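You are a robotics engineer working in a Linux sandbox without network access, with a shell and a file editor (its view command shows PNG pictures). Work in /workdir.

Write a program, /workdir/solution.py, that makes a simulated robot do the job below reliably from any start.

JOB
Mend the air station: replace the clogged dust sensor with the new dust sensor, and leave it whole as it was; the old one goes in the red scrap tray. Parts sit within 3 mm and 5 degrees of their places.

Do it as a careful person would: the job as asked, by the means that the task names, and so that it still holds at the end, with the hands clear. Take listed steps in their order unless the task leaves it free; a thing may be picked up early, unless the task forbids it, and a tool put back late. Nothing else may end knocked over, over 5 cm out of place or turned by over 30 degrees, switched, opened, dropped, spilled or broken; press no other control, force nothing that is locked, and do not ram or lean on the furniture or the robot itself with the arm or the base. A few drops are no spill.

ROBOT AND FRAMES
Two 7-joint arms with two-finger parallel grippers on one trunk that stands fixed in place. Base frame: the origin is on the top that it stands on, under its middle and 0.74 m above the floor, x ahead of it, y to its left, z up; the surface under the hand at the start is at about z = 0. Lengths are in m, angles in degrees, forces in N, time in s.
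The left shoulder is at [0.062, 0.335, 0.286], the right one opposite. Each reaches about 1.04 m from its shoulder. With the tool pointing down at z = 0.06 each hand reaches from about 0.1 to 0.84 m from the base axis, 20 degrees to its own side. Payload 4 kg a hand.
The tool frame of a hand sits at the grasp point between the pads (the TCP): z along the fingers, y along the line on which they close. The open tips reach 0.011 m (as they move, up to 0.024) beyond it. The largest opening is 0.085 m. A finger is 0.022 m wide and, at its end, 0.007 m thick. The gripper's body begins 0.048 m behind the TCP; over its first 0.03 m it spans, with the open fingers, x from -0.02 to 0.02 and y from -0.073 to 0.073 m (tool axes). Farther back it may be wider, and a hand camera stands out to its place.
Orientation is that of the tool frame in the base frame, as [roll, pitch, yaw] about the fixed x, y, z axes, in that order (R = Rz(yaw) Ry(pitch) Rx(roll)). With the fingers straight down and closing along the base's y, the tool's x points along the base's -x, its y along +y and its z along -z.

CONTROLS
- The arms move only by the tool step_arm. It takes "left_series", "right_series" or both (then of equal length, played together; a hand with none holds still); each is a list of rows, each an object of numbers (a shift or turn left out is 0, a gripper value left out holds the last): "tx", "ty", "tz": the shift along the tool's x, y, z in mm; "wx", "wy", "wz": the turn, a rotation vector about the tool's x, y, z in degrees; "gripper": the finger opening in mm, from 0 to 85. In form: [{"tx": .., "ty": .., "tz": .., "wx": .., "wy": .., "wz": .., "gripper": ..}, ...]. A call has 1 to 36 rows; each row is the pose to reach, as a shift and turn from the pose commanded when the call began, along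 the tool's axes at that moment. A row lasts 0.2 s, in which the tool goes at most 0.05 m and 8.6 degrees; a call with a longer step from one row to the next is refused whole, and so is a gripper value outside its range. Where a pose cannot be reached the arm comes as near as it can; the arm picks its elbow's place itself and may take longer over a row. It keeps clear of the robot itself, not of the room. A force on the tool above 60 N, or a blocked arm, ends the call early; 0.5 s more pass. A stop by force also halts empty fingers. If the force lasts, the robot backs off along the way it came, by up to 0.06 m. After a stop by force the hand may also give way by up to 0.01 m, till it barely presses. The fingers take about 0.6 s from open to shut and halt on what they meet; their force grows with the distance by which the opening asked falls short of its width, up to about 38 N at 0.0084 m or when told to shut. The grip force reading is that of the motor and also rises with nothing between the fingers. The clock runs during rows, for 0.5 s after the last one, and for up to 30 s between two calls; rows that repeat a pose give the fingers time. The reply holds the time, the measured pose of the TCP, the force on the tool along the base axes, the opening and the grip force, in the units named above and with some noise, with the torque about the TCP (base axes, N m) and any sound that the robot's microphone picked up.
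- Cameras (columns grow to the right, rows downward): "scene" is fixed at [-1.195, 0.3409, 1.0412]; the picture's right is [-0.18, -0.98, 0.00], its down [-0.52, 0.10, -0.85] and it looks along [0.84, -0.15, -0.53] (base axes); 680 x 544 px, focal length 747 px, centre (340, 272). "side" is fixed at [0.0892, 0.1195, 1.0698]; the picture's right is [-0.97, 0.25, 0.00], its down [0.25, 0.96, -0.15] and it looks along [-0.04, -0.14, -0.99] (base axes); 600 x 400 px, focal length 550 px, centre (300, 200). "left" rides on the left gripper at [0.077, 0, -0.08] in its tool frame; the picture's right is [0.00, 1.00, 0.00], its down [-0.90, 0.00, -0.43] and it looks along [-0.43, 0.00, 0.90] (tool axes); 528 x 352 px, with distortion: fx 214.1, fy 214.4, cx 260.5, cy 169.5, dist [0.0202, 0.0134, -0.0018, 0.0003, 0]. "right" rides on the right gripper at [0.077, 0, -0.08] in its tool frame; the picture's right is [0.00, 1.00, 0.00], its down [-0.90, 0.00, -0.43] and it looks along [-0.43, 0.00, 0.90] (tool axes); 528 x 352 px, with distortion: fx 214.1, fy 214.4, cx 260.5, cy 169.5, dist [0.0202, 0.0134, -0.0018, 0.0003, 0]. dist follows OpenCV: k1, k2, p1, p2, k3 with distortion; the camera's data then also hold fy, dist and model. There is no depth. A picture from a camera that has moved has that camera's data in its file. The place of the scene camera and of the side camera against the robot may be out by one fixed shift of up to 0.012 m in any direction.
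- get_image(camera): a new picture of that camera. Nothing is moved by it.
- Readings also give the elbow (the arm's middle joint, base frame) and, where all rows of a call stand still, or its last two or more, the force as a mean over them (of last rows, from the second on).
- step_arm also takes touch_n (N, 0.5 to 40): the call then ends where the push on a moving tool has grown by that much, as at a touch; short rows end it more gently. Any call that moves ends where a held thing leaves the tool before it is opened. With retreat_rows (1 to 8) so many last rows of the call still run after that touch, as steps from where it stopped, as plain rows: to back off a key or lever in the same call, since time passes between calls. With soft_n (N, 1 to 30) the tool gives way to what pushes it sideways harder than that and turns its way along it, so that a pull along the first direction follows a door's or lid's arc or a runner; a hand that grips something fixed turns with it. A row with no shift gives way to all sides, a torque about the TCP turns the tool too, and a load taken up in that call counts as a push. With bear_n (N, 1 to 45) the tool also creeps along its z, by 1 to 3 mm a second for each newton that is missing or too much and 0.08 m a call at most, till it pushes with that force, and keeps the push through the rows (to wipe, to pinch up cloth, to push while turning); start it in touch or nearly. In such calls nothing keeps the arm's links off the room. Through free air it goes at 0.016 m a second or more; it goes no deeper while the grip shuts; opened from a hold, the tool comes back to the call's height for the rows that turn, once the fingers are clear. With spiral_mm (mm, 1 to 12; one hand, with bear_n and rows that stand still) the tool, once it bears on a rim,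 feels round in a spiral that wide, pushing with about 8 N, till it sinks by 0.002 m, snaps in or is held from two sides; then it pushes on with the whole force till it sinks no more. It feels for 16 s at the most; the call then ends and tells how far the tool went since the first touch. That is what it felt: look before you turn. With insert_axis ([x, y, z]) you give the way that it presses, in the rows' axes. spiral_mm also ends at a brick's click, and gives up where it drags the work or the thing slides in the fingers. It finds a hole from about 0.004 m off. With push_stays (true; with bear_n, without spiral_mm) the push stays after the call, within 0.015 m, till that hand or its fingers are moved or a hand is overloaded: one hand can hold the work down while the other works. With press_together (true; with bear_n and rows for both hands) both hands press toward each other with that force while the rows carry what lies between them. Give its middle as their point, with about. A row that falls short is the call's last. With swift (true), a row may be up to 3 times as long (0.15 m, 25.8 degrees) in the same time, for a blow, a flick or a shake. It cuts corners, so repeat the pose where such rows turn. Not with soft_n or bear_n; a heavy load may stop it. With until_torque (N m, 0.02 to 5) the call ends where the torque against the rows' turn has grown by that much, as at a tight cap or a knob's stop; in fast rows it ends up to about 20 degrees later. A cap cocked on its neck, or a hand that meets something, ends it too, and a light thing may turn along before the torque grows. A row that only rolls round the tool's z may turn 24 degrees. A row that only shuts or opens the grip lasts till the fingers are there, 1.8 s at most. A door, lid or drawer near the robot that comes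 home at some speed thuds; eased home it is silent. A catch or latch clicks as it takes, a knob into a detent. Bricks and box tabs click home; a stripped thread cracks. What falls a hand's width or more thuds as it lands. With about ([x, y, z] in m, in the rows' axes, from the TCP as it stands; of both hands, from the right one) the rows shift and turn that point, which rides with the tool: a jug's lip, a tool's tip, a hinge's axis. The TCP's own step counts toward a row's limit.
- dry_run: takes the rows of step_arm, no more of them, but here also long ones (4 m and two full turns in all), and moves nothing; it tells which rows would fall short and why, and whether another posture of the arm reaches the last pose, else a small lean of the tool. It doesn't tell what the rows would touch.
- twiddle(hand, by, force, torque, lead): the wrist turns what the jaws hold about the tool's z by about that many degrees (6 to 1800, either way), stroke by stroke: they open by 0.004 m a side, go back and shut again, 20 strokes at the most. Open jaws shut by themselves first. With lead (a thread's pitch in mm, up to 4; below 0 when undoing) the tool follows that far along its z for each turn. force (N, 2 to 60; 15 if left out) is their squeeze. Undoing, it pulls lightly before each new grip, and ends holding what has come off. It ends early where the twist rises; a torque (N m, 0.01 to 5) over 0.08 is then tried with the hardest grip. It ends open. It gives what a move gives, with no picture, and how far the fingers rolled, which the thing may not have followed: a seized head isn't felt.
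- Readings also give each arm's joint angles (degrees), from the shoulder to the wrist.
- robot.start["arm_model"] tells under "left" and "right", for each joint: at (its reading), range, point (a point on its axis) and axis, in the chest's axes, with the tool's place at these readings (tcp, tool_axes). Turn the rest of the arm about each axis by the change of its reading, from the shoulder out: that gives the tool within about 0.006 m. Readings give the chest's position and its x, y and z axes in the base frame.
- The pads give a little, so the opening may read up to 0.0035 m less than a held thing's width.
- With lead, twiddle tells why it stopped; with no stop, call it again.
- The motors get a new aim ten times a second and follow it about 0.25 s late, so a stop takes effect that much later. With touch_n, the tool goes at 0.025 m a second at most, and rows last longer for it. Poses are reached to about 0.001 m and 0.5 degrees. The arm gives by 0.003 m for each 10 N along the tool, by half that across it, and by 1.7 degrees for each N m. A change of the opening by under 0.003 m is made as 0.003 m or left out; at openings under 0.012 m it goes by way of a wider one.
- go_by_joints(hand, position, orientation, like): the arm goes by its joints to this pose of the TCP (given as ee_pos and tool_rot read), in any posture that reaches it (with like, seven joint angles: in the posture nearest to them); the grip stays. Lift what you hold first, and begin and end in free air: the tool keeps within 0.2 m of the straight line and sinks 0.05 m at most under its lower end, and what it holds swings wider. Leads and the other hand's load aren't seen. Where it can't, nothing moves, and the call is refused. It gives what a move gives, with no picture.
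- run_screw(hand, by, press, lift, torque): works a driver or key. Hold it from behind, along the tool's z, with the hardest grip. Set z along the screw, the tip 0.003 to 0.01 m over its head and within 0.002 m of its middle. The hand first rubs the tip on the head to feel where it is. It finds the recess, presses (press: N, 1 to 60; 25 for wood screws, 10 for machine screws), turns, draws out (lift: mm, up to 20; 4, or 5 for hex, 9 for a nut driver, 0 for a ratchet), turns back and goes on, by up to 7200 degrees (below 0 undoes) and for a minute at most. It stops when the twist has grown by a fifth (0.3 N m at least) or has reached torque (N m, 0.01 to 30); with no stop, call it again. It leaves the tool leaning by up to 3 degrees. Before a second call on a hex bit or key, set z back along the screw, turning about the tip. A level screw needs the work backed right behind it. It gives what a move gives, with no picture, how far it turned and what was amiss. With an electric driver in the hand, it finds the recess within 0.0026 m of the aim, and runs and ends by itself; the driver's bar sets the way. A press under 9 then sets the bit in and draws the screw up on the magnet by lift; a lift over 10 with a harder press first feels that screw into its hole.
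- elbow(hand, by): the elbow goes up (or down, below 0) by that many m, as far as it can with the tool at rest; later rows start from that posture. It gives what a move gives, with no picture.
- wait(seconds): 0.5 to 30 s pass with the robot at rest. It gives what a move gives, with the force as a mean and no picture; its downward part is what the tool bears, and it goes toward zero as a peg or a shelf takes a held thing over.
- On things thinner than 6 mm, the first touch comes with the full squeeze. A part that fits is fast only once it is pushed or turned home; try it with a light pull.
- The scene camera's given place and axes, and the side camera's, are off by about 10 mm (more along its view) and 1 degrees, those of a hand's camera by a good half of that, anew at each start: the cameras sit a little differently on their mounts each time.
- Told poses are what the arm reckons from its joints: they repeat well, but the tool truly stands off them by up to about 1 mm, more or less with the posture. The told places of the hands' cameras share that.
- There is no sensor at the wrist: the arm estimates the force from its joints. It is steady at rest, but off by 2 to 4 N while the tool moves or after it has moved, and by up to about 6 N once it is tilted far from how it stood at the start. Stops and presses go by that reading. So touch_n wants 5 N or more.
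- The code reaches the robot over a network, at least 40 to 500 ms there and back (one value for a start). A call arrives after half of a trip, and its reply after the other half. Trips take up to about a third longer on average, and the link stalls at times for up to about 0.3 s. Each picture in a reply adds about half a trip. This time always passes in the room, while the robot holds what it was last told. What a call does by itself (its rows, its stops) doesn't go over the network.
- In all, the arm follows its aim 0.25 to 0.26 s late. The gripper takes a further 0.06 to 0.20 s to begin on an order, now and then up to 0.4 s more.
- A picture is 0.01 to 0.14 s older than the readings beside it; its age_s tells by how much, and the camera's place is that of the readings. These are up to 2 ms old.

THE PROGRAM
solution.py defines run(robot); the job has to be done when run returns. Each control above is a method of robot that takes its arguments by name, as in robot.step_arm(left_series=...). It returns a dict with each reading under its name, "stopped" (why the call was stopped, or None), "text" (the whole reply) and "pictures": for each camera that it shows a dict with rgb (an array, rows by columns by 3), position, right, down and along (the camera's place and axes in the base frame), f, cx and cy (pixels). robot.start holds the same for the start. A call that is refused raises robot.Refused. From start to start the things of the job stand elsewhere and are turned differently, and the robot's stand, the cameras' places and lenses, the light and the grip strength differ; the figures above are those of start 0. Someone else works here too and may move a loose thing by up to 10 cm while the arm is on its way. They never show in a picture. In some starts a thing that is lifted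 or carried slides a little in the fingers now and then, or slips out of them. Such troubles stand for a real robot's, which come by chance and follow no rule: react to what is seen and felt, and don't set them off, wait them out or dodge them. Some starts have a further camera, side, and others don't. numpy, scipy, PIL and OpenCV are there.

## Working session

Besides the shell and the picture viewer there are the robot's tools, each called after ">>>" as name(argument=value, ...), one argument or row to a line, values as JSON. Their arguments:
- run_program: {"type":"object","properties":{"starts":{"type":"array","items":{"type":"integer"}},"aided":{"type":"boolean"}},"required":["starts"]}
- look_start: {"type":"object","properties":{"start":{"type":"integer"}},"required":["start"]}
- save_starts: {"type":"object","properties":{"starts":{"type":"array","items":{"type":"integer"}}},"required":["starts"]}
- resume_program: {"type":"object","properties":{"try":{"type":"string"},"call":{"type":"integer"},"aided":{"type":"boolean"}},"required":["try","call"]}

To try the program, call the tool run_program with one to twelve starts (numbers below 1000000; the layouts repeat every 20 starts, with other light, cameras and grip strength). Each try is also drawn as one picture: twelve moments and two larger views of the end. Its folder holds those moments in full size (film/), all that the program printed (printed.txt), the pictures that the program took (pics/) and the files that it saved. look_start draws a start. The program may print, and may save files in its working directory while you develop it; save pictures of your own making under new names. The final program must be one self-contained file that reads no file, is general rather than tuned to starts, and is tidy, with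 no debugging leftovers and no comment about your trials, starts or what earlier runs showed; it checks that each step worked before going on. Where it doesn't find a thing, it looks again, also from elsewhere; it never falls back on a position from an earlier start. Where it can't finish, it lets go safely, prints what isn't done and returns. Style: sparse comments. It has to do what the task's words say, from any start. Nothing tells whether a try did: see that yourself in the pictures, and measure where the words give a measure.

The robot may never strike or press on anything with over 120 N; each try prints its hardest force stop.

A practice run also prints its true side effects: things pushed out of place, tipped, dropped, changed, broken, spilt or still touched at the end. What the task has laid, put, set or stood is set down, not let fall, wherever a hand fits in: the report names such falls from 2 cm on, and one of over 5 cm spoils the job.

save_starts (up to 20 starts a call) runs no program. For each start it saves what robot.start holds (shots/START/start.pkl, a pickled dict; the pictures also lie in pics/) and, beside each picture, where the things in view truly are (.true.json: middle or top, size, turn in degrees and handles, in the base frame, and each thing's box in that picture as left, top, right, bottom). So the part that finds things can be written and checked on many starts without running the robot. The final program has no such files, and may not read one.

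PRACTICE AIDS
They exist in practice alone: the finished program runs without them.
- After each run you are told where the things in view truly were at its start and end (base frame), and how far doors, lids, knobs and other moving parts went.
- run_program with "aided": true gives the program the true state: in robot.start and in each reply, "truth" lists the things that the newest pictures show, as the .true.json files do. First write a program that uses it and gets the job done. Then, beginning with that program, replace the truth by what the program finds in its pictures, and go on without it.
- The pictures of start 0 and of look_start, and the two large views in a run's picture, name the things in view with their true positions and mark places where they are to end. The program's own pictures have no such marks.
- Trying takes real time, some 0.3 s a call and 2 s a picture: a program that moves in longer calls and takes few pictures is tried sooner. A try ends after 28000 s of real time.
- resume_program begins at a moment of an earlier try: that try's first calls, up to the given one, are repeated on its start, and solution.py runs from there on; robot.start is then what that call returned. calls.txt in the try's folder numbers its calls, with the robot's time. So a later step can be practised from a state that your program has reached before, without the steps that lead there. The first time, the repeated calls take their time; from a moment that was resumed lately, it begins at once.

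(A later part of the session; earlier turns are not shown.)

View /workdir/pics/m_scene0.png

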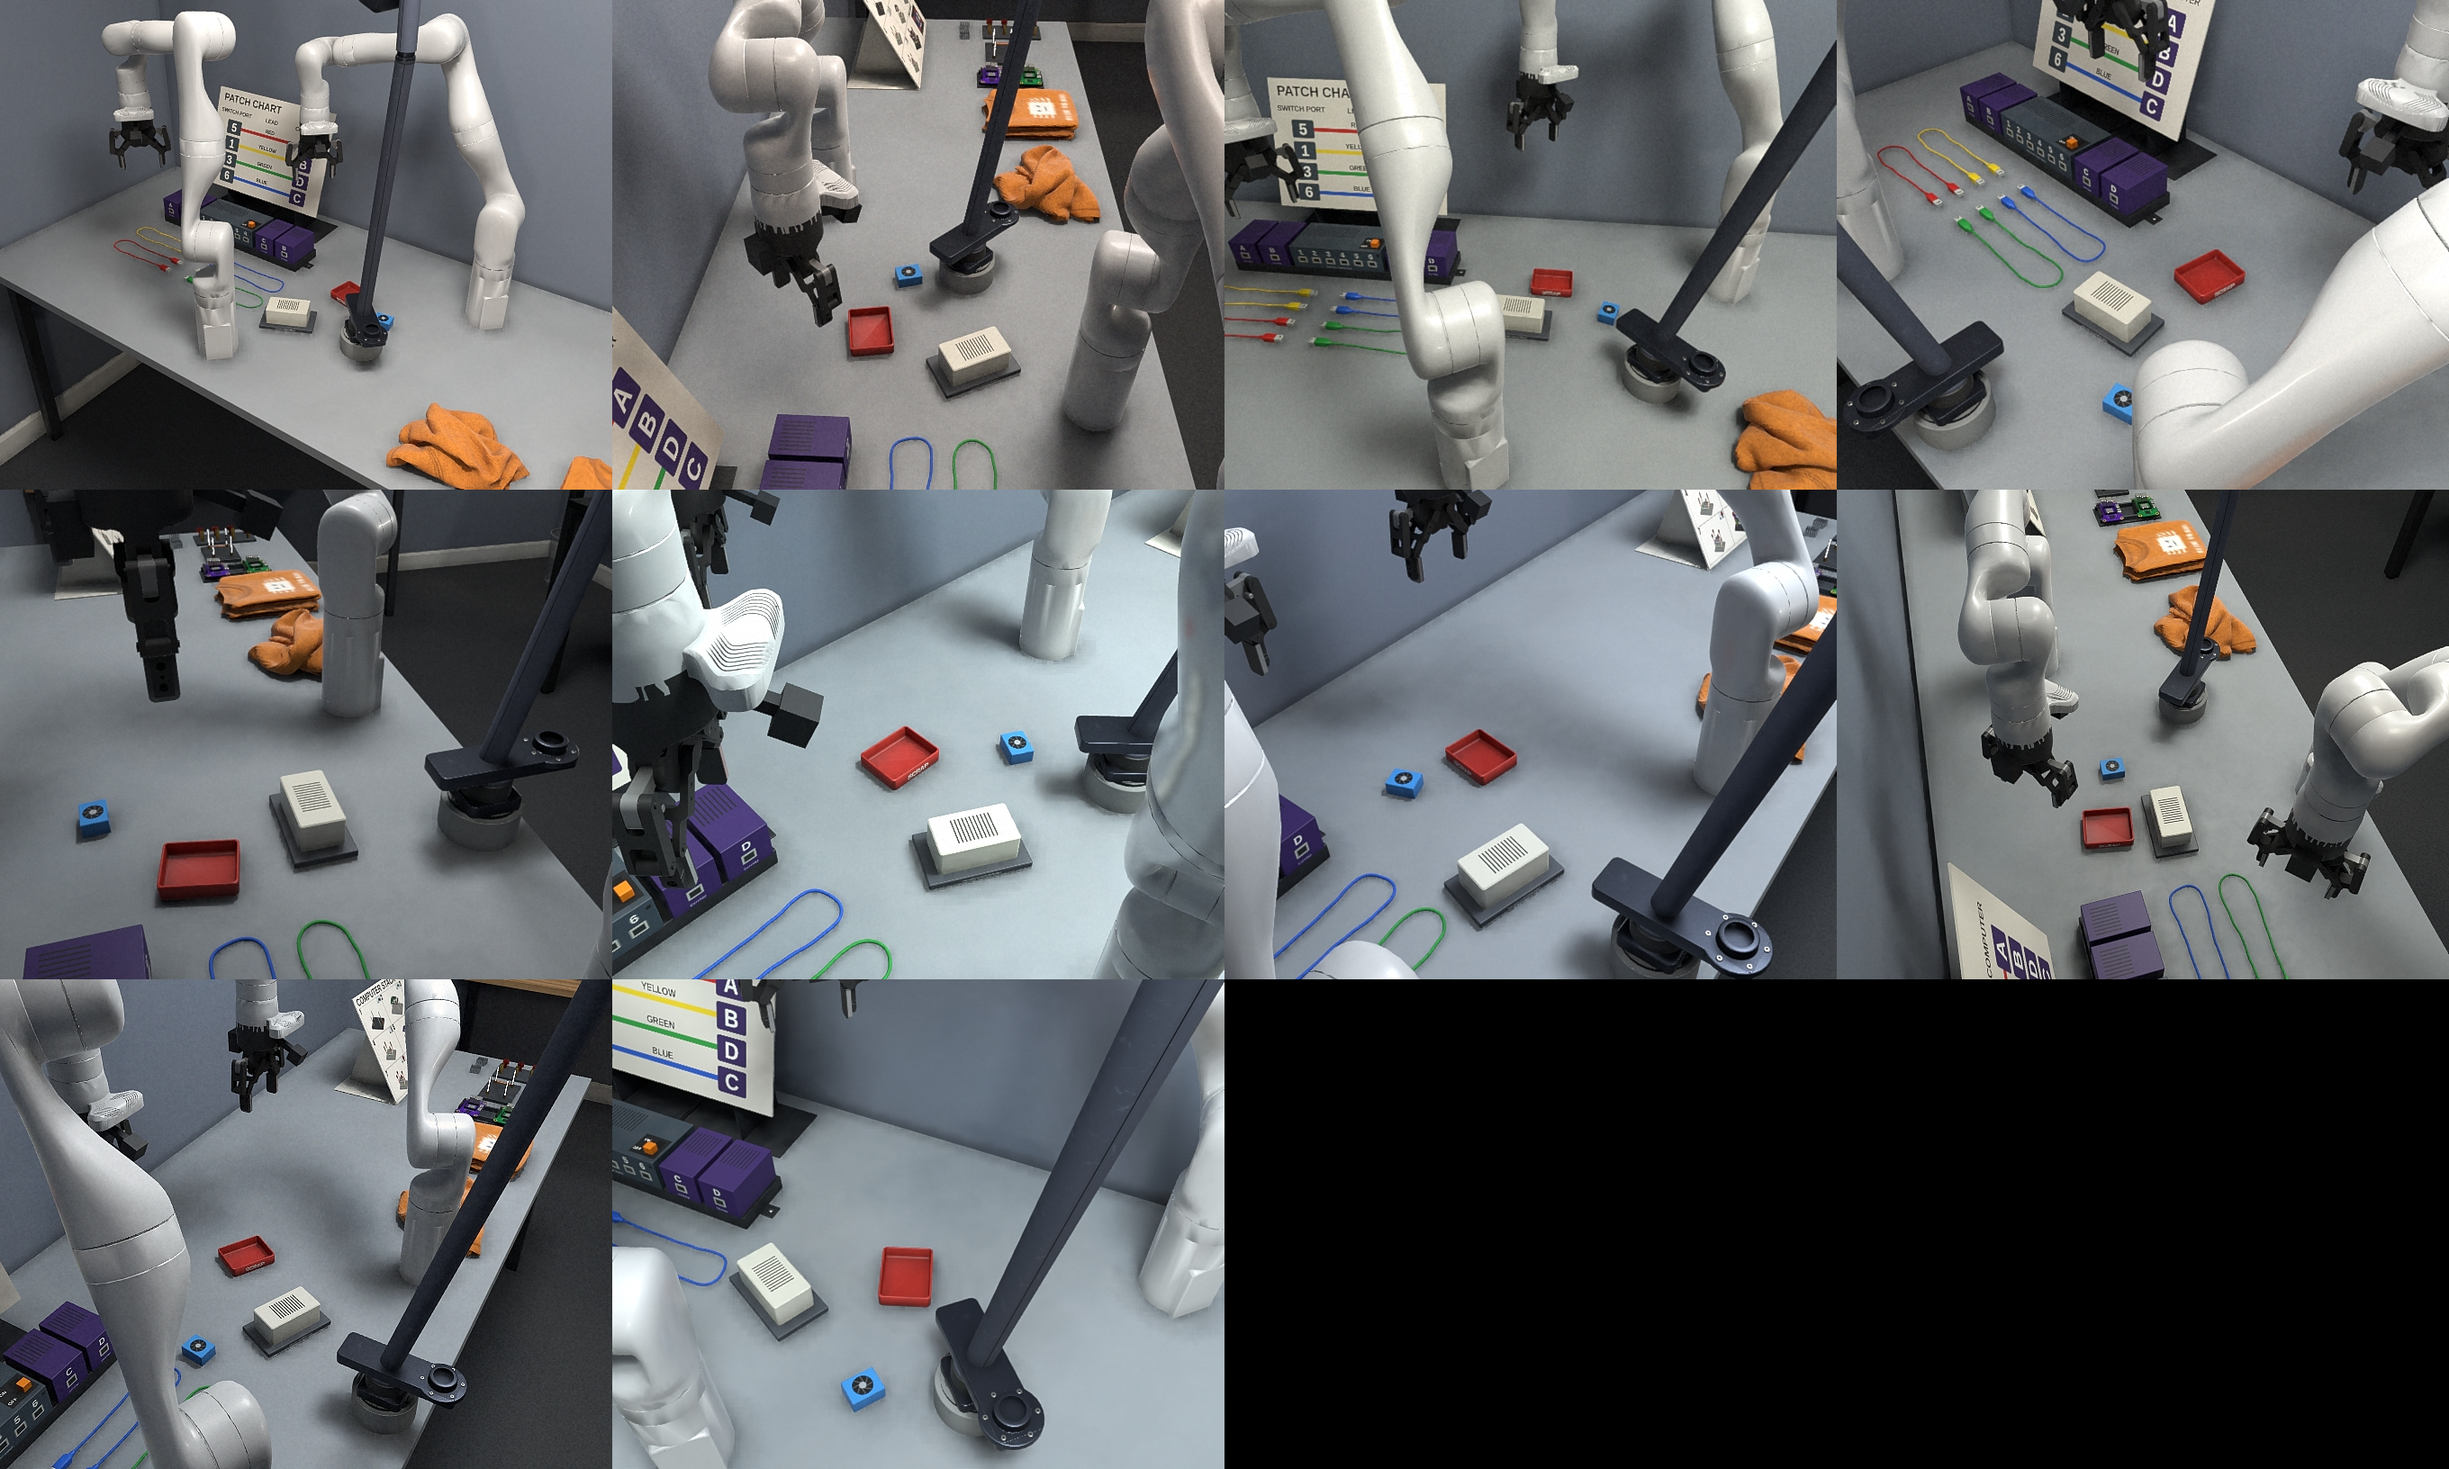

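View /workdir/pics/m_scene1.png

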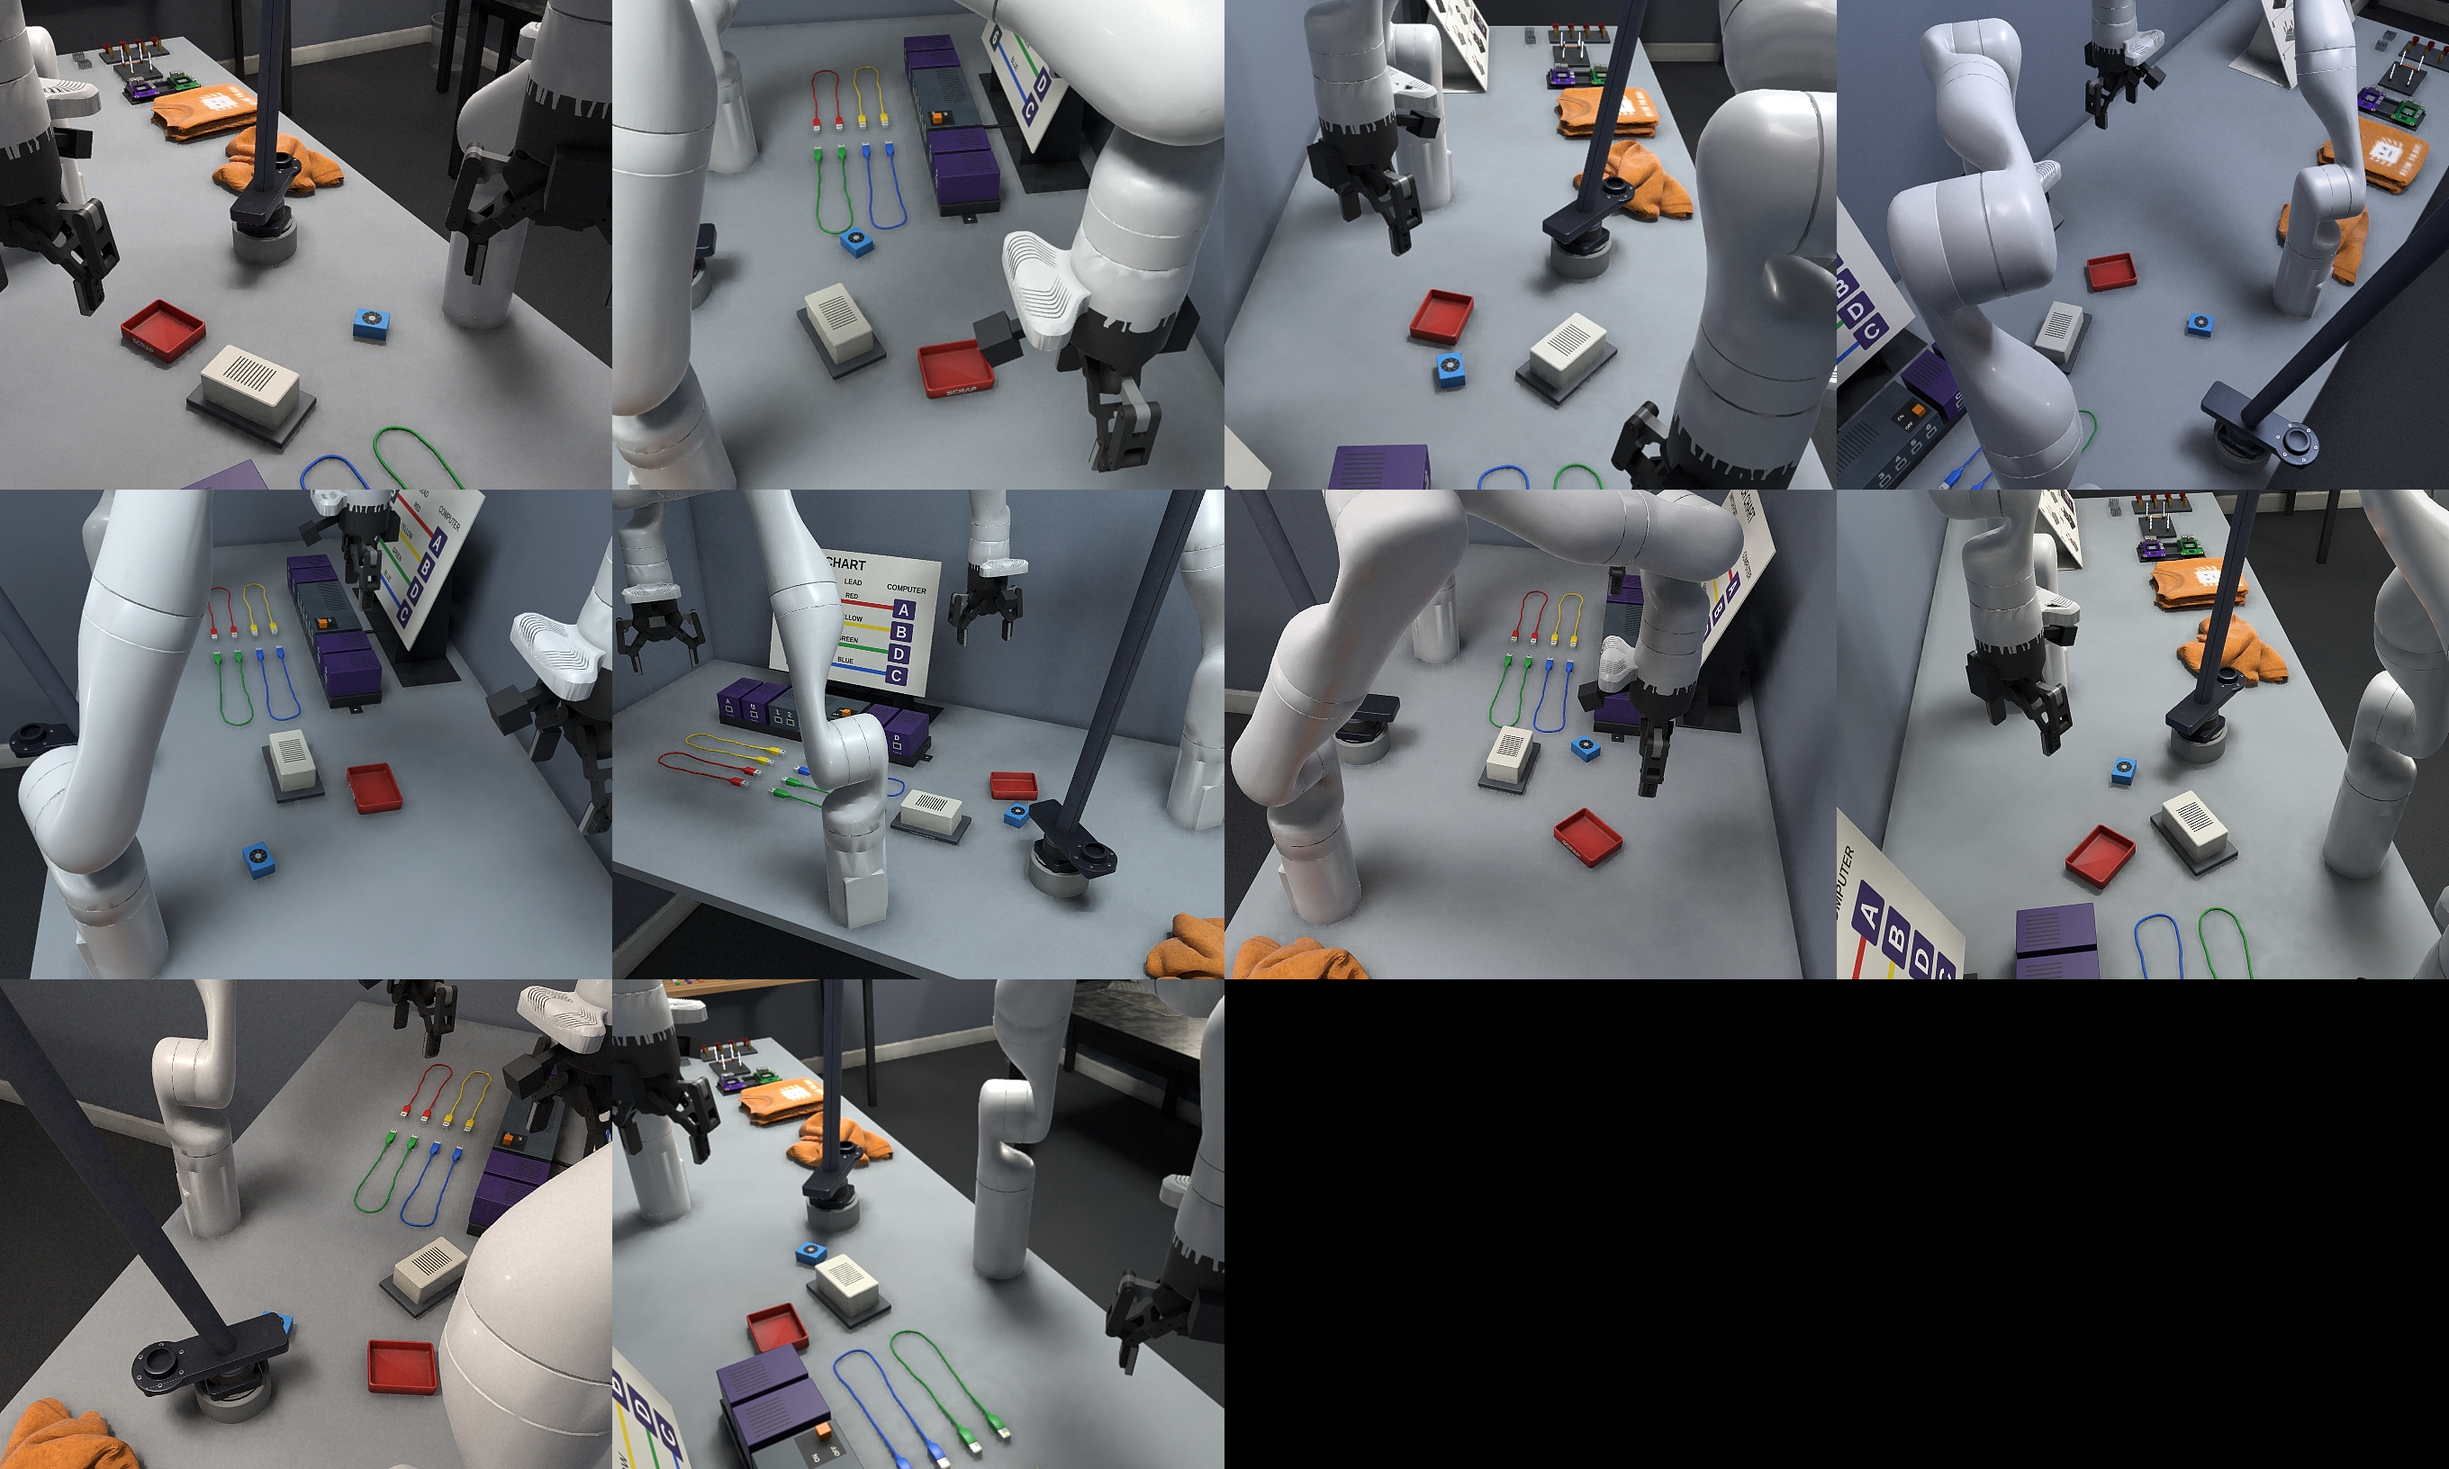

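View /workdir/pics/m_side0.png

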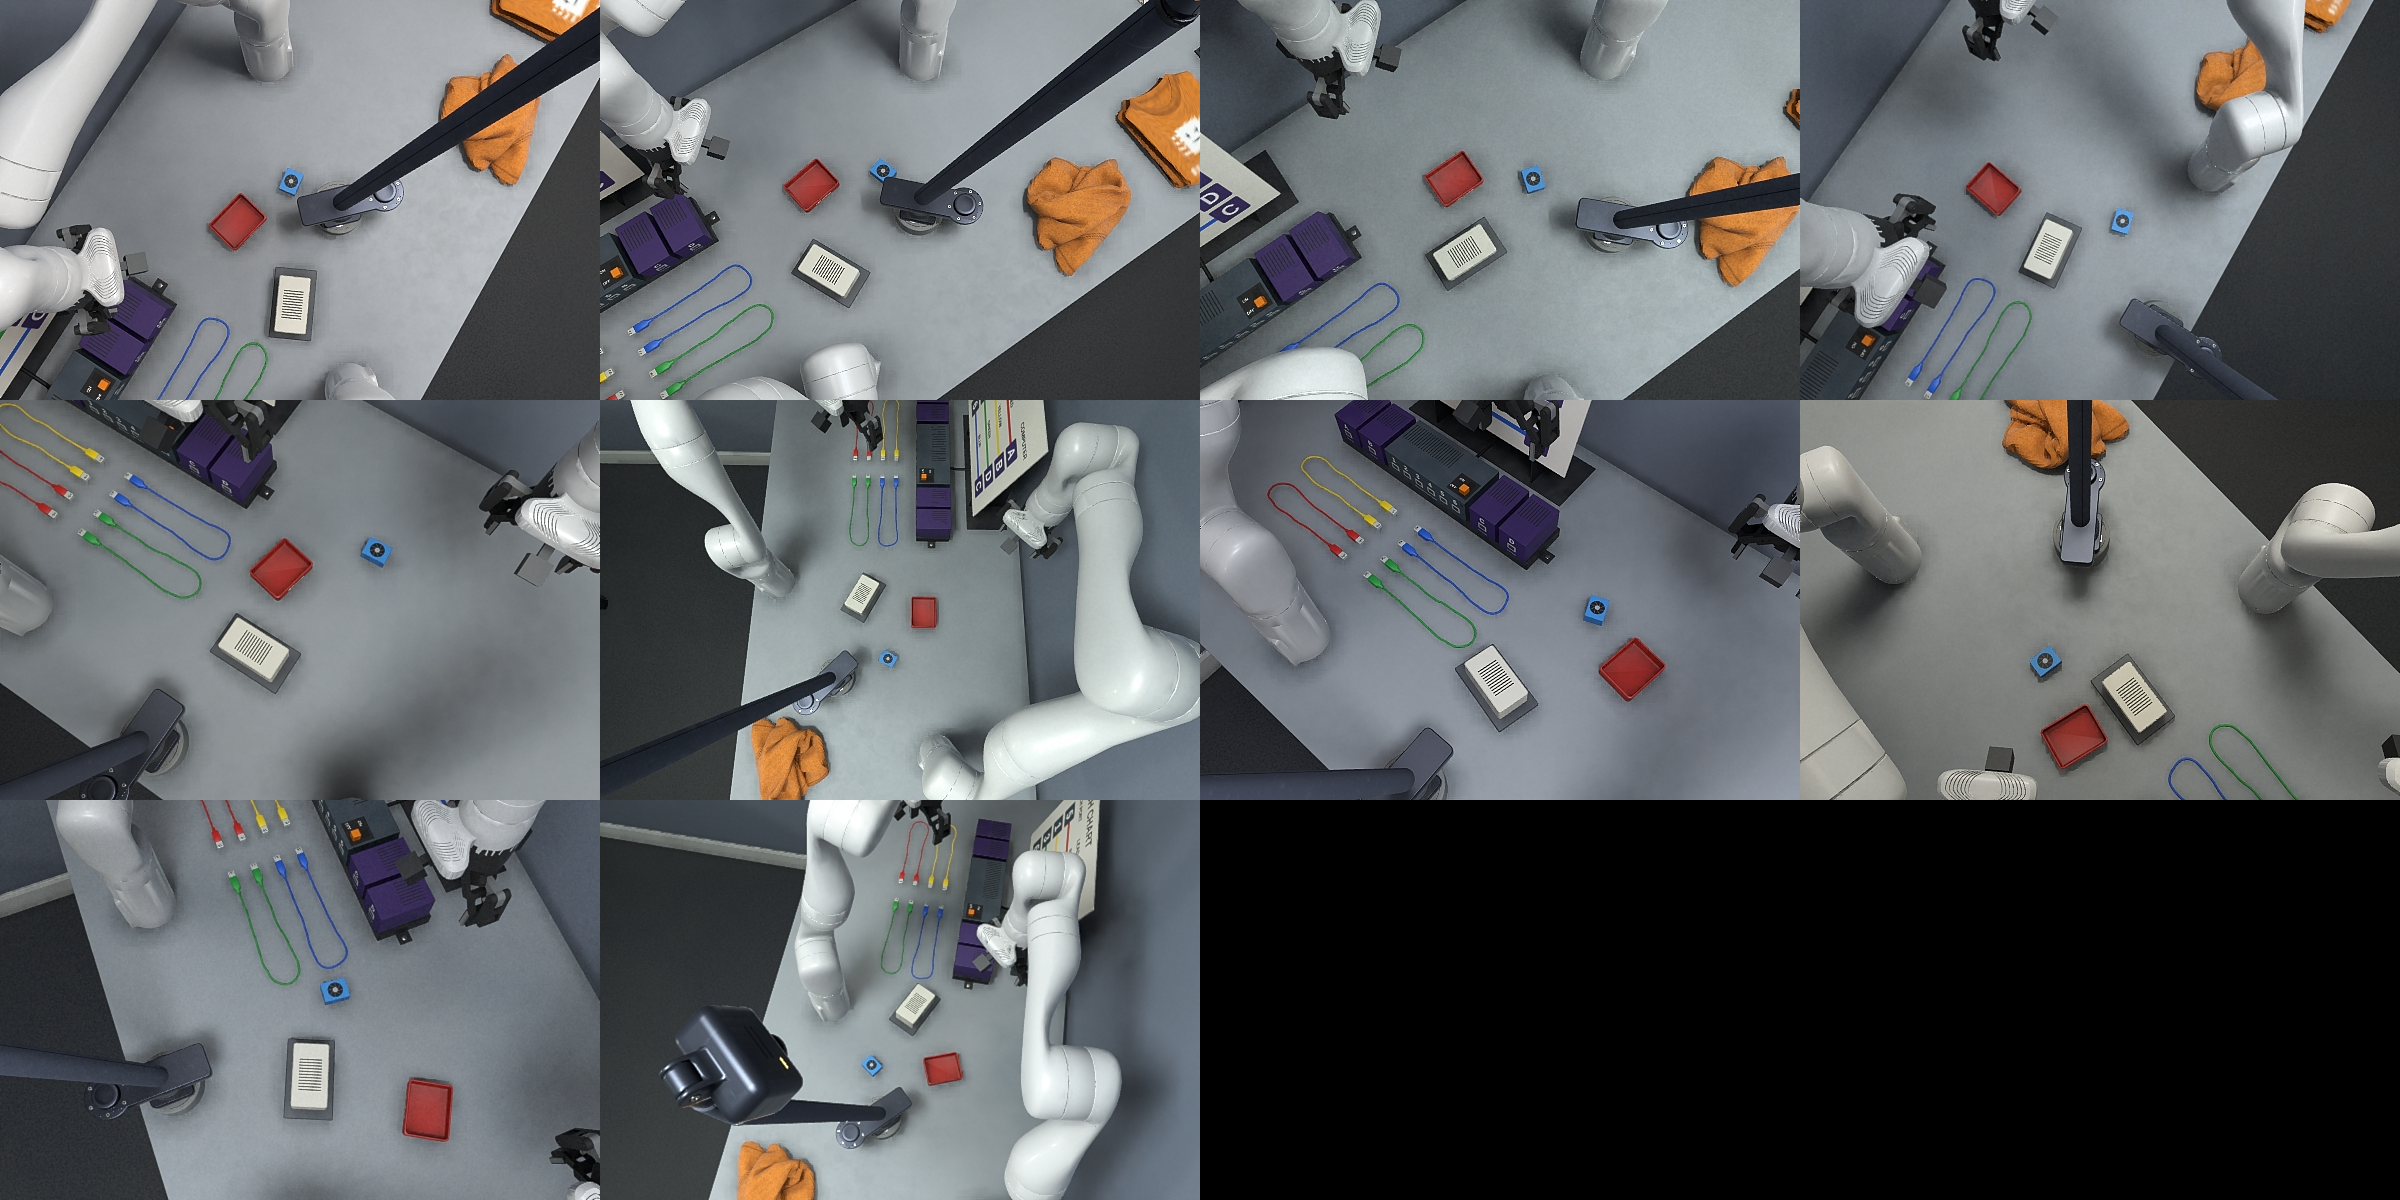

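```bash
mkdir -p /workdir/dev; cd /workdir; cat > dev/base.py <<'EOF'
import numpy as np, cv2, pickle, math
from scipy.spatial.transform import Rotation as Rot

def down(yaw):
    """tool pointing down; the tool's x (camera side) points along heading yaw (deg)"""
    c,s=math.cos(math.radians(yaw)),math.sin(math.radians(yaw))
    x=np.array([c,s,0.]); z=np.array([0,0,-1.])
    return np.column_stack([x,np.cross(z,x),z])

class Bot:
    def __init__(s,robot):
        s.r=robot; s.last=robot.start; s.n=0; s.truth={}
        s.note(robot.start)
    def note(s,rep):
        if 'left_ee_pos' in rep: s.last=rep
        for t in rep.get('truth',[]) or []:
            s.truth[t['name']]=t
        return rep
    def pose(s,h):
        return np.array(s.last[h+'_ee_pos']),Rot.from_euler('xyz',s.last[h+'_tool_rot'],degrees=True).as_matrix()
    def rows(s,h,p,R,step=0.04,turn=8,grip=None):
        p0,R0=s.pose(h)
        d=R0.T@(np.array(p)-p0); w=Rot.from_matrix(R0.T@R).as_rotvec(degrees=True)
        n=max(1,int(math.ceil(max(np.linalg.norm(d)/step,np.linalg.norm(w)/turn))))
        out=[]
        for i in range(1,n+1):
            a=i/n
            r=dict(zip(('tx','ty','tz','wx','wy','wz'),map(float,np.r_[d*1000*a,w*a])))
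            if grip is not None: r['gripper']=grip
            out.append(r)
        return out
    def move(s,h,p,R=None,step=0.04,turn=8,grip=None,hold=0,**kw):
        if R is None: R=s.pose(h)[1]
        while True:
            rows=s.rows(h,p,R,step,turn,grip)
            rows+= [rows[-1]]*hold
            rep=s.note(s.r.step_arm(**{h+'_series':rows[:36]},**kw))
            s.show(h,rep,p)
            if len(rows)<=36 or rep['stopped']: return rep
    def show(s,h,rep,p=None):
        print('t',rep['time'],h,rep[h+'_ee_pos'],rep[h+'_tool_rot'],'F',rep[h+'_wrist_force'],'M',rep[h+'_moment'],'op',rep[h+'_opening'],rep[h+'_gripper_force'],'stop',rep['stopped'],'want',None if p is None else np.round(p,4),list(rep.get('pictures',{})))
        extra=[l for l in rep['text'].split('\n') if not l.startswith(('left_','right_','time','chest'))]
        if extra: print('    ',extra)
    def grip(s,h,g):
        rep=s.note(s.r.step_arm(**{h+'_series':[{'gripper':g}]}))
        s.show(h,rep); return rep
    def snap(s,cam,name):
        rep=s.note(s.r.get_image(camera=cam))
        pic=rep['pictures'][cam]
        cv2.imwrite(name+'.png',pic['rgb'][:,:,::-1])
        pickle.dump((pic,{k:v for k,v in s.last.items() if k!='pictures'},rep.get('truth')),open(name+'.pkl','wb'))
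        return pic
EOF
cat dev/base.py > solution.py; cat >> solution.py <<'EOF'

def run(robot):
    b=Bot(robot); h='right'
    T=b.truth
    print(T.keys())
    hood=T['air station hood']; c=np.array(hood['centre']); yaw=hood['yaw']
    R=down(yaw)
    u=R[:,0]
    rep=b.move(h,[c[0],c[1],0.2],R)
    print(rep['text']); print(rep.keys())
    b.snap(h,'a1')
    b.move(h,[c[0],c[1],0.10],R); b.snap(h,'a2')
    b.move(h,[c[0],c[1],0.040],R,step=0.02); b.snap(h,'a3')
    b.grip(h,0); b.snap(h,'a4')
    b.move(h,[c[0],c[1],0.045],R,step=0.001,hold=3)
    b.move(h,[c[0],c[1],0.055],R,step=0.002,hold=3)
    b.move(h,[c[0],c[1],0.12],R,step=0.01,hold=3); b.snap(h,'a5'); b.snap('scene','s5'); b.snap('side','d5')
    q=np.array([0.32,-0.22])
    b.move(h,[q[0],q[1],0.12],R)
    b.move(h,[q[0],q[1],0.04],R,step=0.02)
    b.move(h,[q[0],q[1],0.02],R,step=0.002,touch_n=6)
    b.grip(h,85)
    b.move(h,[q[0],q[1],0.14],R)
    b.move(h,[c[0],c[1],0.14],R); b.snap(h,'a6')
    b.move(h,[c[0],c[1],0.08],R); b.snap(h,'a7')
    b.move(h,[c[0],c[1],0.10],down(yaw-90)); b.snap(h,'a8')
    b.move(h,[c[0],c[1],0.07],down(yaw-90)); b.snap(h,'a9')
    b.move(h,[c[0]+0.1,c[1]-0.2,0.25],down(yaw-90)); b.snap('scene','s9'); b.snap('side','d9')
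    for k,v in b.truth.items():
        if 'plug' not in k: print(v)
EOF
```

```text
(no output)
```

>>> run_program(
  starts=[4],
  aided=true,
)

```text
start 4: the program ran to its end; ended at 42 s after 30 calls; force stops 0; side effects: none; picture: runs/002_start4/film.png
truly, at the start (base frame, m): air station base middle [0.206, -0.05, 0.024], turned -90.0 degrees; new dust sensor middle [0.47, -0.129, 0.011], turned 94.0 degrees; air station hood middle [0.206, -0.05, 0.032], turned -90.0 degrees; red scrap tray top [0.352, -0.006, 0.004], turned -11.0 degrees; orange power switch middle [0.436, 0.279, 0.089], slid to 0.0 (shut 0.0, open 0.016); scrap tray middle [0.352, -0.006, 0.011], turned -11.0 degrees; blue patch lead middle [0.33, 0.188, 0.003]; green patch lead middle [0.24, 0.188, 0.003]; blue plug middle [0.352, 0.315, 0.006], turned 0.0 degrees; blue plug middle [0.308, 0.315, 0.006], turned 0.0 degrees; green plug middle [0.262, 0.315, 0.006], turned 0.0 degrees; green plug middle [0.218, 0.315, 0.006], turned 0.0 degrees; patch chart middle [0.637, 0.365, 0.187], turned -90.0 degrees
truly, at the end (base frame, m): air station base middle [0.319, -0.221, 0.024], turned -90.0 degrees; new dust sensor middle [0.47, -0.129, 0.011], turned 94.0 degrees; air station hood middle [0.319, -0.221, 0.032], turned -90.0 degrees; red scrap tray top [0.352, -0.006, 0.004], turned -11.0 degrees; orange power switch middle [0.436, 0.279, 0.089], slid to 0.0 (shut 0.0, open 0.016); scrap tray middle [0.352, -0.006, 0.011], turned -11.0 degrees; blue patch lead middle [0.33, 0.188, 0.003]; green patch lead middle [0.24, 0.188, 0.003]; blue plug middle [0.352, 0.315, 0.006], turned 0.0 degrees; blue plug middle [0.308, 0.315, 0.006], turned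 0.0 degrees; green plug middle [0.262, 0.315, 0.006], turned 0.0 degrees; orange t-shirt middle [0.078, -0.514, 0.026], its own corners (two of the hem, then the upper outer ends) [[0.06, -0.506, 0.001], [0.094, -0.565, 0.001], [0.116, -0.601, 0.005], [0.012, -0.441, 0.001]], the middle of its top edge [0.079, -0.629, 0.001], 24% lying open; green plug middle [0.218, 0.315, 0.006], turned 0.0 degrees; patch chart middle [0.637, 0.365, 0.187], turned -90.0 degrees
truly, parts that move: orange power switch slides from 0 (shut) to 16 (open) mm: 0 at the start, 0 to 0 on the way, 0 at the end
 0.206 -0.05   0.08 ] []
     ["right joints allow a turn about the tool's z of: [360.0, -40.0]"]
t 36.1 right [0.2068, -0.0499, 0.0998] [-179.9, -0.3, 180.0] F [0.5, 0.0, -2.1] M [0.06, 0.25, -0.07] op 0.0851 0.1 stop None want [ 0.206 -0.05   0.1  ] []
     ["right joints allow a turn about the tool's z of: [350.0, -130.0]"]
t 37.7 right [0.2054, -0.0497, 0.0707] [179.8, 0.3, -179.8] F [-0.2, -1.7, -0.5] M [0.22, 0.17, 0.13] op 0.0851 0.0 stop None want [ 0.206 -0.05   0.07 ] []
     ["right joints allow a turn about the tool's z of: [350.0, -130.0]"]
t 40.9 right [0.3059, -0.2506, 0.2494] [179.9, -0.2, 179.8] F [-0.9, -0.3, -0.9] M [0.01, -0.03, 0.06] op 0.0851 0.0 stop None want [ 0.306 -0.25   0.25 ] []
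     ["right joints allow a turn about the tool's z of: [340.0, -110.0]"]
{'name': 'air station base', 'centre': [0.319, -0.221, 0.024], 'size': [0.132, 0.08, 0.048], 'yaw': -90.0, 'tilt': 0, 'foot_top_z': [0.0, 0.048]}
{'name': 'new dust sensor', 'centre': [0.47, -0.129, 0.011], 'size': [0.044, 0.034, 0.022], 'yaw': 94.0, 'tilt': 0, 'foot_top_z': [0.0, 0.022]}
{'name': 'air station hood', 'centre': [0.319, -0.221, 0.032], 'size': [0.101, 0.057, 0.04], 'yaw': -90.0, 'tilt': 0, 'foot_top_z': [0.012, 0.052]}
{'name': 'red scrap tray', 'top': [0.352, -0.006, 0.004], 'size': [0.08, 0.062], 'yaw': -11.0}
{'name': 'orange power switch', 'centre': [0.436, 0.279, 0.089], 'handles': [[0.436, 0.279, 0.091]], 'moves': 'slides', 'axis': [1.0, 0.0, 0.0], 'now': 0.0, 'shut_open': [0.0, 0.016]}
{'name': 'scrap tray', 'centre': [0.352, -0.006, 0.011], 'size': [0.09, 0.072, 0.022], 'yaw': -11.0, 'tilt': 0, 'foot_top_z': [0.0, 0.022]}
{'name': 'blue patch lead', 'centre': [0.33, 0.188, 0.003], 'corners': [[0.308, 0.293, 0.006], [0.31, 0.102, 0.002], [0.353, 0.106, 0.002], [0.352, 0.293, 0.006]], 'top_z': 0.006}
{'name': 'green patch lead', 'centre': [0.24, 0.188, 0.003], 'corners': [[0.218, 0.293, 0.006], [0.223, 0.105, 0.002], [0.259, 0.103, 0.002], [0.262, 0.293, 0.006]], 'top_z': 0.006}
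{'name': 'patch chart', 'centre': [0.637, 0.365, 0.187], 'size': [0.42, 0.125, 0.374], 'yaw': -90.0, 'tilt': 0, 'foot_top_z': [0.0, 0.374]}
{'name': 'orange t-shirt', 'centre': [0.078, -0.514, 0.026], 'corners': [[-0.021, -0.423, 0.008], [0.044, -0.624, 0.008], [0.189, -0.549, 0.005], [0.14, -0.435, 0.031]], 'top_z': 0.073, 'own_corners': [[0.06, -0.506, 0.001], [0.094, -0.565, 0.001], [0.116, -0.601, 0.005], [0.012, -0.441, 0.001]], 'lies_open': 0.24, 'neck': [0.079, -0.629, 0.001]}
```

```bash
cd /workdir; ls runs/002_start4 runs/002_start4/*/; cut -c1-260 runs/002_start4/printed.txt | head -80; cat runs/002_start4/calls.txt | cut -c1-200
```

```text
runs/002_start4:
a1.pkl
a1.png
a2.pkl
a2.png
a3.pkl
a3.png
a4.pkl
a4.png
a5.pkl
a5.png
a6.pkl
a6.png
a7.pkl
a7.png
a8.pkl
a8.png
a9.pkl
a9.png
calls.txt
d5.pkl
d5.png
d9.pkl
d9.png
film
film.png
pics
printed.txt
s5.pkl
s5.png
s9.pkl
s9.png
solution.py

runs/002_start4/film/:
00_0s.png
01_5s.png
02_13s.png
03_13s.png
04_19s.png
05_19s.png
06_25s.png
07_30s.png
08_36s.png
09_36s.png
10_41s.png
11_42s.png

runs/002_start4/pics/:
000_left.json
000_left.png
000_right.json
000_right.png
000_scene.json
000_scene.png
000_side.json
000_side.png
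002_right.json
002_right.png
005_right.json
005_right.png
007_right.json
007_right.png
009_right.json
009_right.png
015_right.json
015_right.png
016_scene.json
016_scene.png
017_side.json
017_side.png
026_right.json
026_right.png
028_right.json
028_right.png
031_right.json
031_right.png
033_right.json
033_right.png
035_scene.json
035_scene.png
036_side.json
036_side.png
dict_keys(['air station base', 'new dust sensor', 'air station hood', 'red scrap tray', 'orange power switch', 'scrap tray', 'blue patch lead', 'green patch lead', 'blue plug', 'green plug', 'patch chart'])
t 3.2 right [0.2052, -0.0499, 0.1991] [-179.9, -0.3, -90.1] F [0.5, -0.4, -2.1] M [0.17, 0.07, 0.07] op 0.0851 0.2 stop None want [ 0.206 -0.05   0.2  ] []
     ["right joints allow a turn about the tool's z of: [360.0, -50.0]"]
time: 3.2
left_ee_pos: [0.3668, 0.0837, 0.3286]
left_tool_rot: [-180.0, 0.0, -180.0]
left_wrist_force: [1.0, 0.6, 0.1]
left_moment: [-0.14, 0.16, 0.05]
left_opening: 0.0851
left_gripper_force: 0.0
left_joint angles: [24.7, 12.6, -17.6, 88.8, 3.8, 79.2, 137.4]
left_elbow: [0.1438, 0.2981, 0.697]
right_ee_pos: [0.2052, -0.0499, 0.1991]
right_tool_rot: [-179.9, -0.3, -90.1]
right_wrist_force: [0.5, -0.4, -2.1]
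right_moment: [0.17, 0.07, 0.07]
right_opening: 0.0851
right_gripper_force: 0.2
right_joint angles: [5.0, 42.2, -92.3, 116.8, 44.8, 72.3, 154.6]
right_elbow: [0.338, -0.318, 0.6021]
right joints allow a turn about the tool's z of: [360.0, -50.0]
chest position: [0.0002, 0.0001, 0.2859]
chest axes: [[1.0, 0.0, 0.0], [0.0, 1.0, 0.0], [0.0, 0.0, 1.0]]
dict_keys(['stopped', 'text', 'time', 'left_ee_pos', 'left_tool_rot', 'left_wrist_force', 'left_moment', 'left_opening', 'left_gripper_force', 'left_joint angles', 'left_elbow', 'right_ee_pos', 'right_tool_rot', 'right_wrist_force', 'right_moment', 'right_open
t 5.2 right [0.2061, -0.05, 0.1008] [-179.9, 0.1, -90.1] F [-0.7, -0.2, -0.8] M [0.09, 0.03, 0.16] op 0.0851 0.1 stop None want [ 0.206 -0.05   0.1  ] []
     ["right joints allow a turn about the tool's z of: [360.0, -40.0]"]
t 7.4 right [0.2061, -0.0493, 0.0393] [179.6, 0.2, -89.6] F [-0.3, -0.6, -1.0] M [0.11, 0.07, 0.2] op 0.0851 0.0 stop None want [ 0.206 -0.05   0.04 ] []
     ["right joints allow a turn about the tool's z of: [360.0, -40.0]"]
t 9.9 right [0.2062, -0.0495, 0.0399] [179.7, 0.2, -89.7] F [-0.5, -0.7, -1.3] M [0.07, 0.02, 0.25] op 0.0567 37.4 stop None want None []
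     ["right joints allow a turn about the tool's z of: [360.0, -40.0]"]
t 13.1 right [0.206, -0.0502, 0.0435] [-179.8, 0.1, -90.2] F [1.0, -2.0, -5.9] M [0.3, 0.2, -0.04] op 0.0567 37.2 stop None want [ 0.206 -0.05   0.045] []
     ["right joints allow a turn about the tool's z of: [360.0, -40.0]"]
t 15.7 right [0.2066, -0.0499, 0.056] [180.0, -0.4, -89.7] F [-0.3, -1.4, -6.1] M [0.44, 0.03, 0.01] op 0.0567 37.7 stop None want [ 0.206 -0.05   0.055] []
     ["right joints allow a turn about the tool's z of: [360.0, -40.0]"]
t 18.6 right [0.2057, -0.0507, 0.1203] [-179.8, 0.2, -90.2] F [0.5, -1.2, -5.7] M [0.33, 0.09, 0.05] op 0.0567 37.5 stop None want [ 0.206 -0.05   0.12 ] []
     ["right joints allow a turn about the tool's z of: [360.0, -50.0]"]
t 22.1 right [0.3203, -0.22, 0.1195] [179.7, 0.2, -90.2] F [0.4, -1.8, -6.2] M [0.29, 0.23, 0.08] op 0.0567 37.7 stop None want [ 0.32 -0.22  0.12] []
     ["right joints allow a turn about the tool's z of: [360.0, -20.0]"]
t 23.7 right [0.3193, -0.2197, 0.0402] [179.9, 0.0, -89.8] F [0.2, -1.5, -3.4] M [0.33, 0.09, 0.08] op 0.0567 37.8 stop None want [ 0.32 -0.22  0.04] []
     ["right joints allow a turn about the tool's z of: [360.0, -10.0]"]
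t 25.2 right [0.3195, -0.2198, 0.0402] [179.9, 0.0, -89.8] F [0.9, -2.1, -2.9] M [0.4, 0.17, 0.1] op 0.0567 37.6 stop stopped in row 3 (right hand): the force on the tool changed by as much as was asked; the commanded pose now lies on the row's line, as far al
     ["right joints allow a turn about the tool's z of: [360.0, -10.0]", "stopped in row 3 (right hand): the force on the tool changed by as much as was asked; the commanded pose now lies on the row's line, as far along as the tool got"]
t 26.7 right [0.3195, -0.2198, 0.0402] [179.9, 0.0, -89.8] F [0.6, -1.5, 0.0] M [0.31, 0.1, 0.08] op 0.0851 0.0 stop None want None []
     ["right joints allow a turn about the tool's z of: [360.0, -10.0]"]
t 28.2 right [0.3199, -0.2201, 0.1401] [-179.9, 0.1, -89.8] F [0.3, -0.9, 0.1] M [0.17, 0.13, 0.06] op 0.0851 0.1 stop None want [ 0.32 -0.22  0.14] []
     ["right joints allow a turn about the tool's z of: [360.0, -20.0]"]
t 30.4 right [0.2066, -0.049, 0.1387] [-179.9, -0.2, -90.4] F [-1.2, -0.7, -2.2] M [0.12, -0.16, 0.01] op 0.0851 0.0 stop None want [ 0.206 -0.05   0.14 ] []
     ["right joints allow a turn about the tool's z of: [360.0, -50.0]"]
t 32.3 right [0.2056, -0.0507, 0.0802] [-179.9, -0.1, -89.9] F [-0.5, 0.3, -1.0] M [0.08, 0.02, 0.13] op 0.0851 0.0 stop None want [ 0.206 -0.05   0.08 ] []
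     ["right joints allow a turn about the tool's z of: [360.0, -40.0]"]
t 36.1 right [0.2068, -0.0499, 0.0998] [-179.9, -0.3, 180.0] F [0.5, 0.0, -2.1] M [0.06, 0.25, -0.07] op 0.0851 0.1 stop None want [ 0.206 -0.05   0.1  ] []
     ["right joints allow a turn about the tool's z of: [350.0, -130.0]"]
t 37.7 right [0.2054, -0.0497, 0.0707] [179.8, 0.3, -179.8] F [-0.2, -1.7, -0.5] M [0.22, 0.17, 0.13] op 0.0851 0.0 stop None want [ 0.206 -0.05   0.07 ] []
     ["right joints allow a turn about the tool's z of: [350.0, -130.0]"]
t 40.9 right [0.3059, -0.2506, 0.2494] [179.9, -0.2, 179.8] F [-0.9, -0.3, -0.9] M [0.01, -0.03, 0.06] op 0.0851 0.0 stop None want [ 0.306 -0.25   0.25 ] []
     ["right joints allow a turn about the tool's z of: [340.0, -110.0]"]
{'name': 'air station base', 'centre': [0.319, -0.221, 0.024], 'size': [0.132, 0.08, 0.048], 'yaw': -90.0, 'tilt': 0, 'foot_top_z': [0.0, 0.048]}
{'name': 'new dust sensor', 'centre': [0.47, -0.129, 0.011], 'size': [0.044, 0.034, 0.022], 'yaw': 94.0, 'tilt': 0, 'foot_top_z': [0.0, 0.022]}
{'name': 'air station hood', 'centre': [0.319, -0.221, 0.032], 'size': [0.101, 0.057, 0.04], 'yaw': -90.0, 'tilt': 0, 'foot_top_z': [0.012, 0.052]}
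{'name': 'red scrap tray', 'top': [0.352, -0.006, 0.004], 'size': [0.08, 0.062], 'yaw': -11.0}
{'name': 'orange power switch', 'centre': [0.436, 0.279, 0.089], 'handles': [[0.436, 0.279, 0.091]], 'moves': 'slides', 'axis': [1.0, 0.0, 0.0], 'now': 0.0, 'shut_open': [0.0, 0.016]}
{'name': 'scrap tray', 'centre': [0.352, -0.006, 0.011], 'size': [0.09, 0.072, 0.022], 'yaw': -11.0, 'tilt': 0, 'foot_top_z': [0.0, 0.022]}
{'name': 'blue patch lead', 'centre': [0.33, 0.188, 0.003], 'corners': [[0.308, 0.293, 0.006], [0.31, 0.102, 0.002], [0.353, 0.106, 0.002], [0.352, 0.293, 0.006]], 'top_z': 0.006}
{'name': 'green patch lead', 'centre': [0.24, 0.188, 0.003], 'corners': [[0.218, 0.293, 0.006], [0.223, 0.105, 0.002], [0.259, 0.103, 0.002], [0.262, 0.293, 0.006]], 'top_z': 0.006}
{'name': 'patch chart', 'centre': [0.637, 0.365, 0.187], 'size': [0.42, 0.125, 0.374], 'yaw': -90.0, 'tilt': 0, 'foot_top_z': [0.0, 0.374]}
{'name': 'orange t-shirt', 'centre': [0.078, -0.514, 0.026], 'corners': [[-0.021, -0.423, 0.008], [0.044, -0.624, 0.008], [0.189, -0.549, 0.005], [0.14, -0.435, 0.031]], 'top_z': 0.073, 'own_corners': [[0.06, -0.506, 0.001], [0.094, -0.565, 0.001], [0.116, -0.
1 3.2 s step_arm
2 3.6 s get_image
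3 5.2 s step_arm
4 5.6 s get_image
5 7.4 s step_arm
6 7.8 s get_image
7 9.9 s step_arm
8 10.2 s get_image
9 13.1 s step_arm
10 15.7 s step_arm
11 18.6 s step_arm
12 18.9 s get_image
13 19.4 s get_image
14 19.9 s get_image
15 22.1 s step_arm
16 23.7 s step_arm
17 25.2 s step_arm
18 26.7 s step_arm
19 28.2 s step_arm
20 30.4 s step_arm
21 30.7 s get_image
22 32.3 s step_arm
23 32.6 s get_image
24 36.1 s step_arm
25 36.4 s get_image
26 37.7 s step_arm
27 38.0 s get_image
28 40.9 s step_arm
29 41.3 s get_image
30 41.8 s get_image
```

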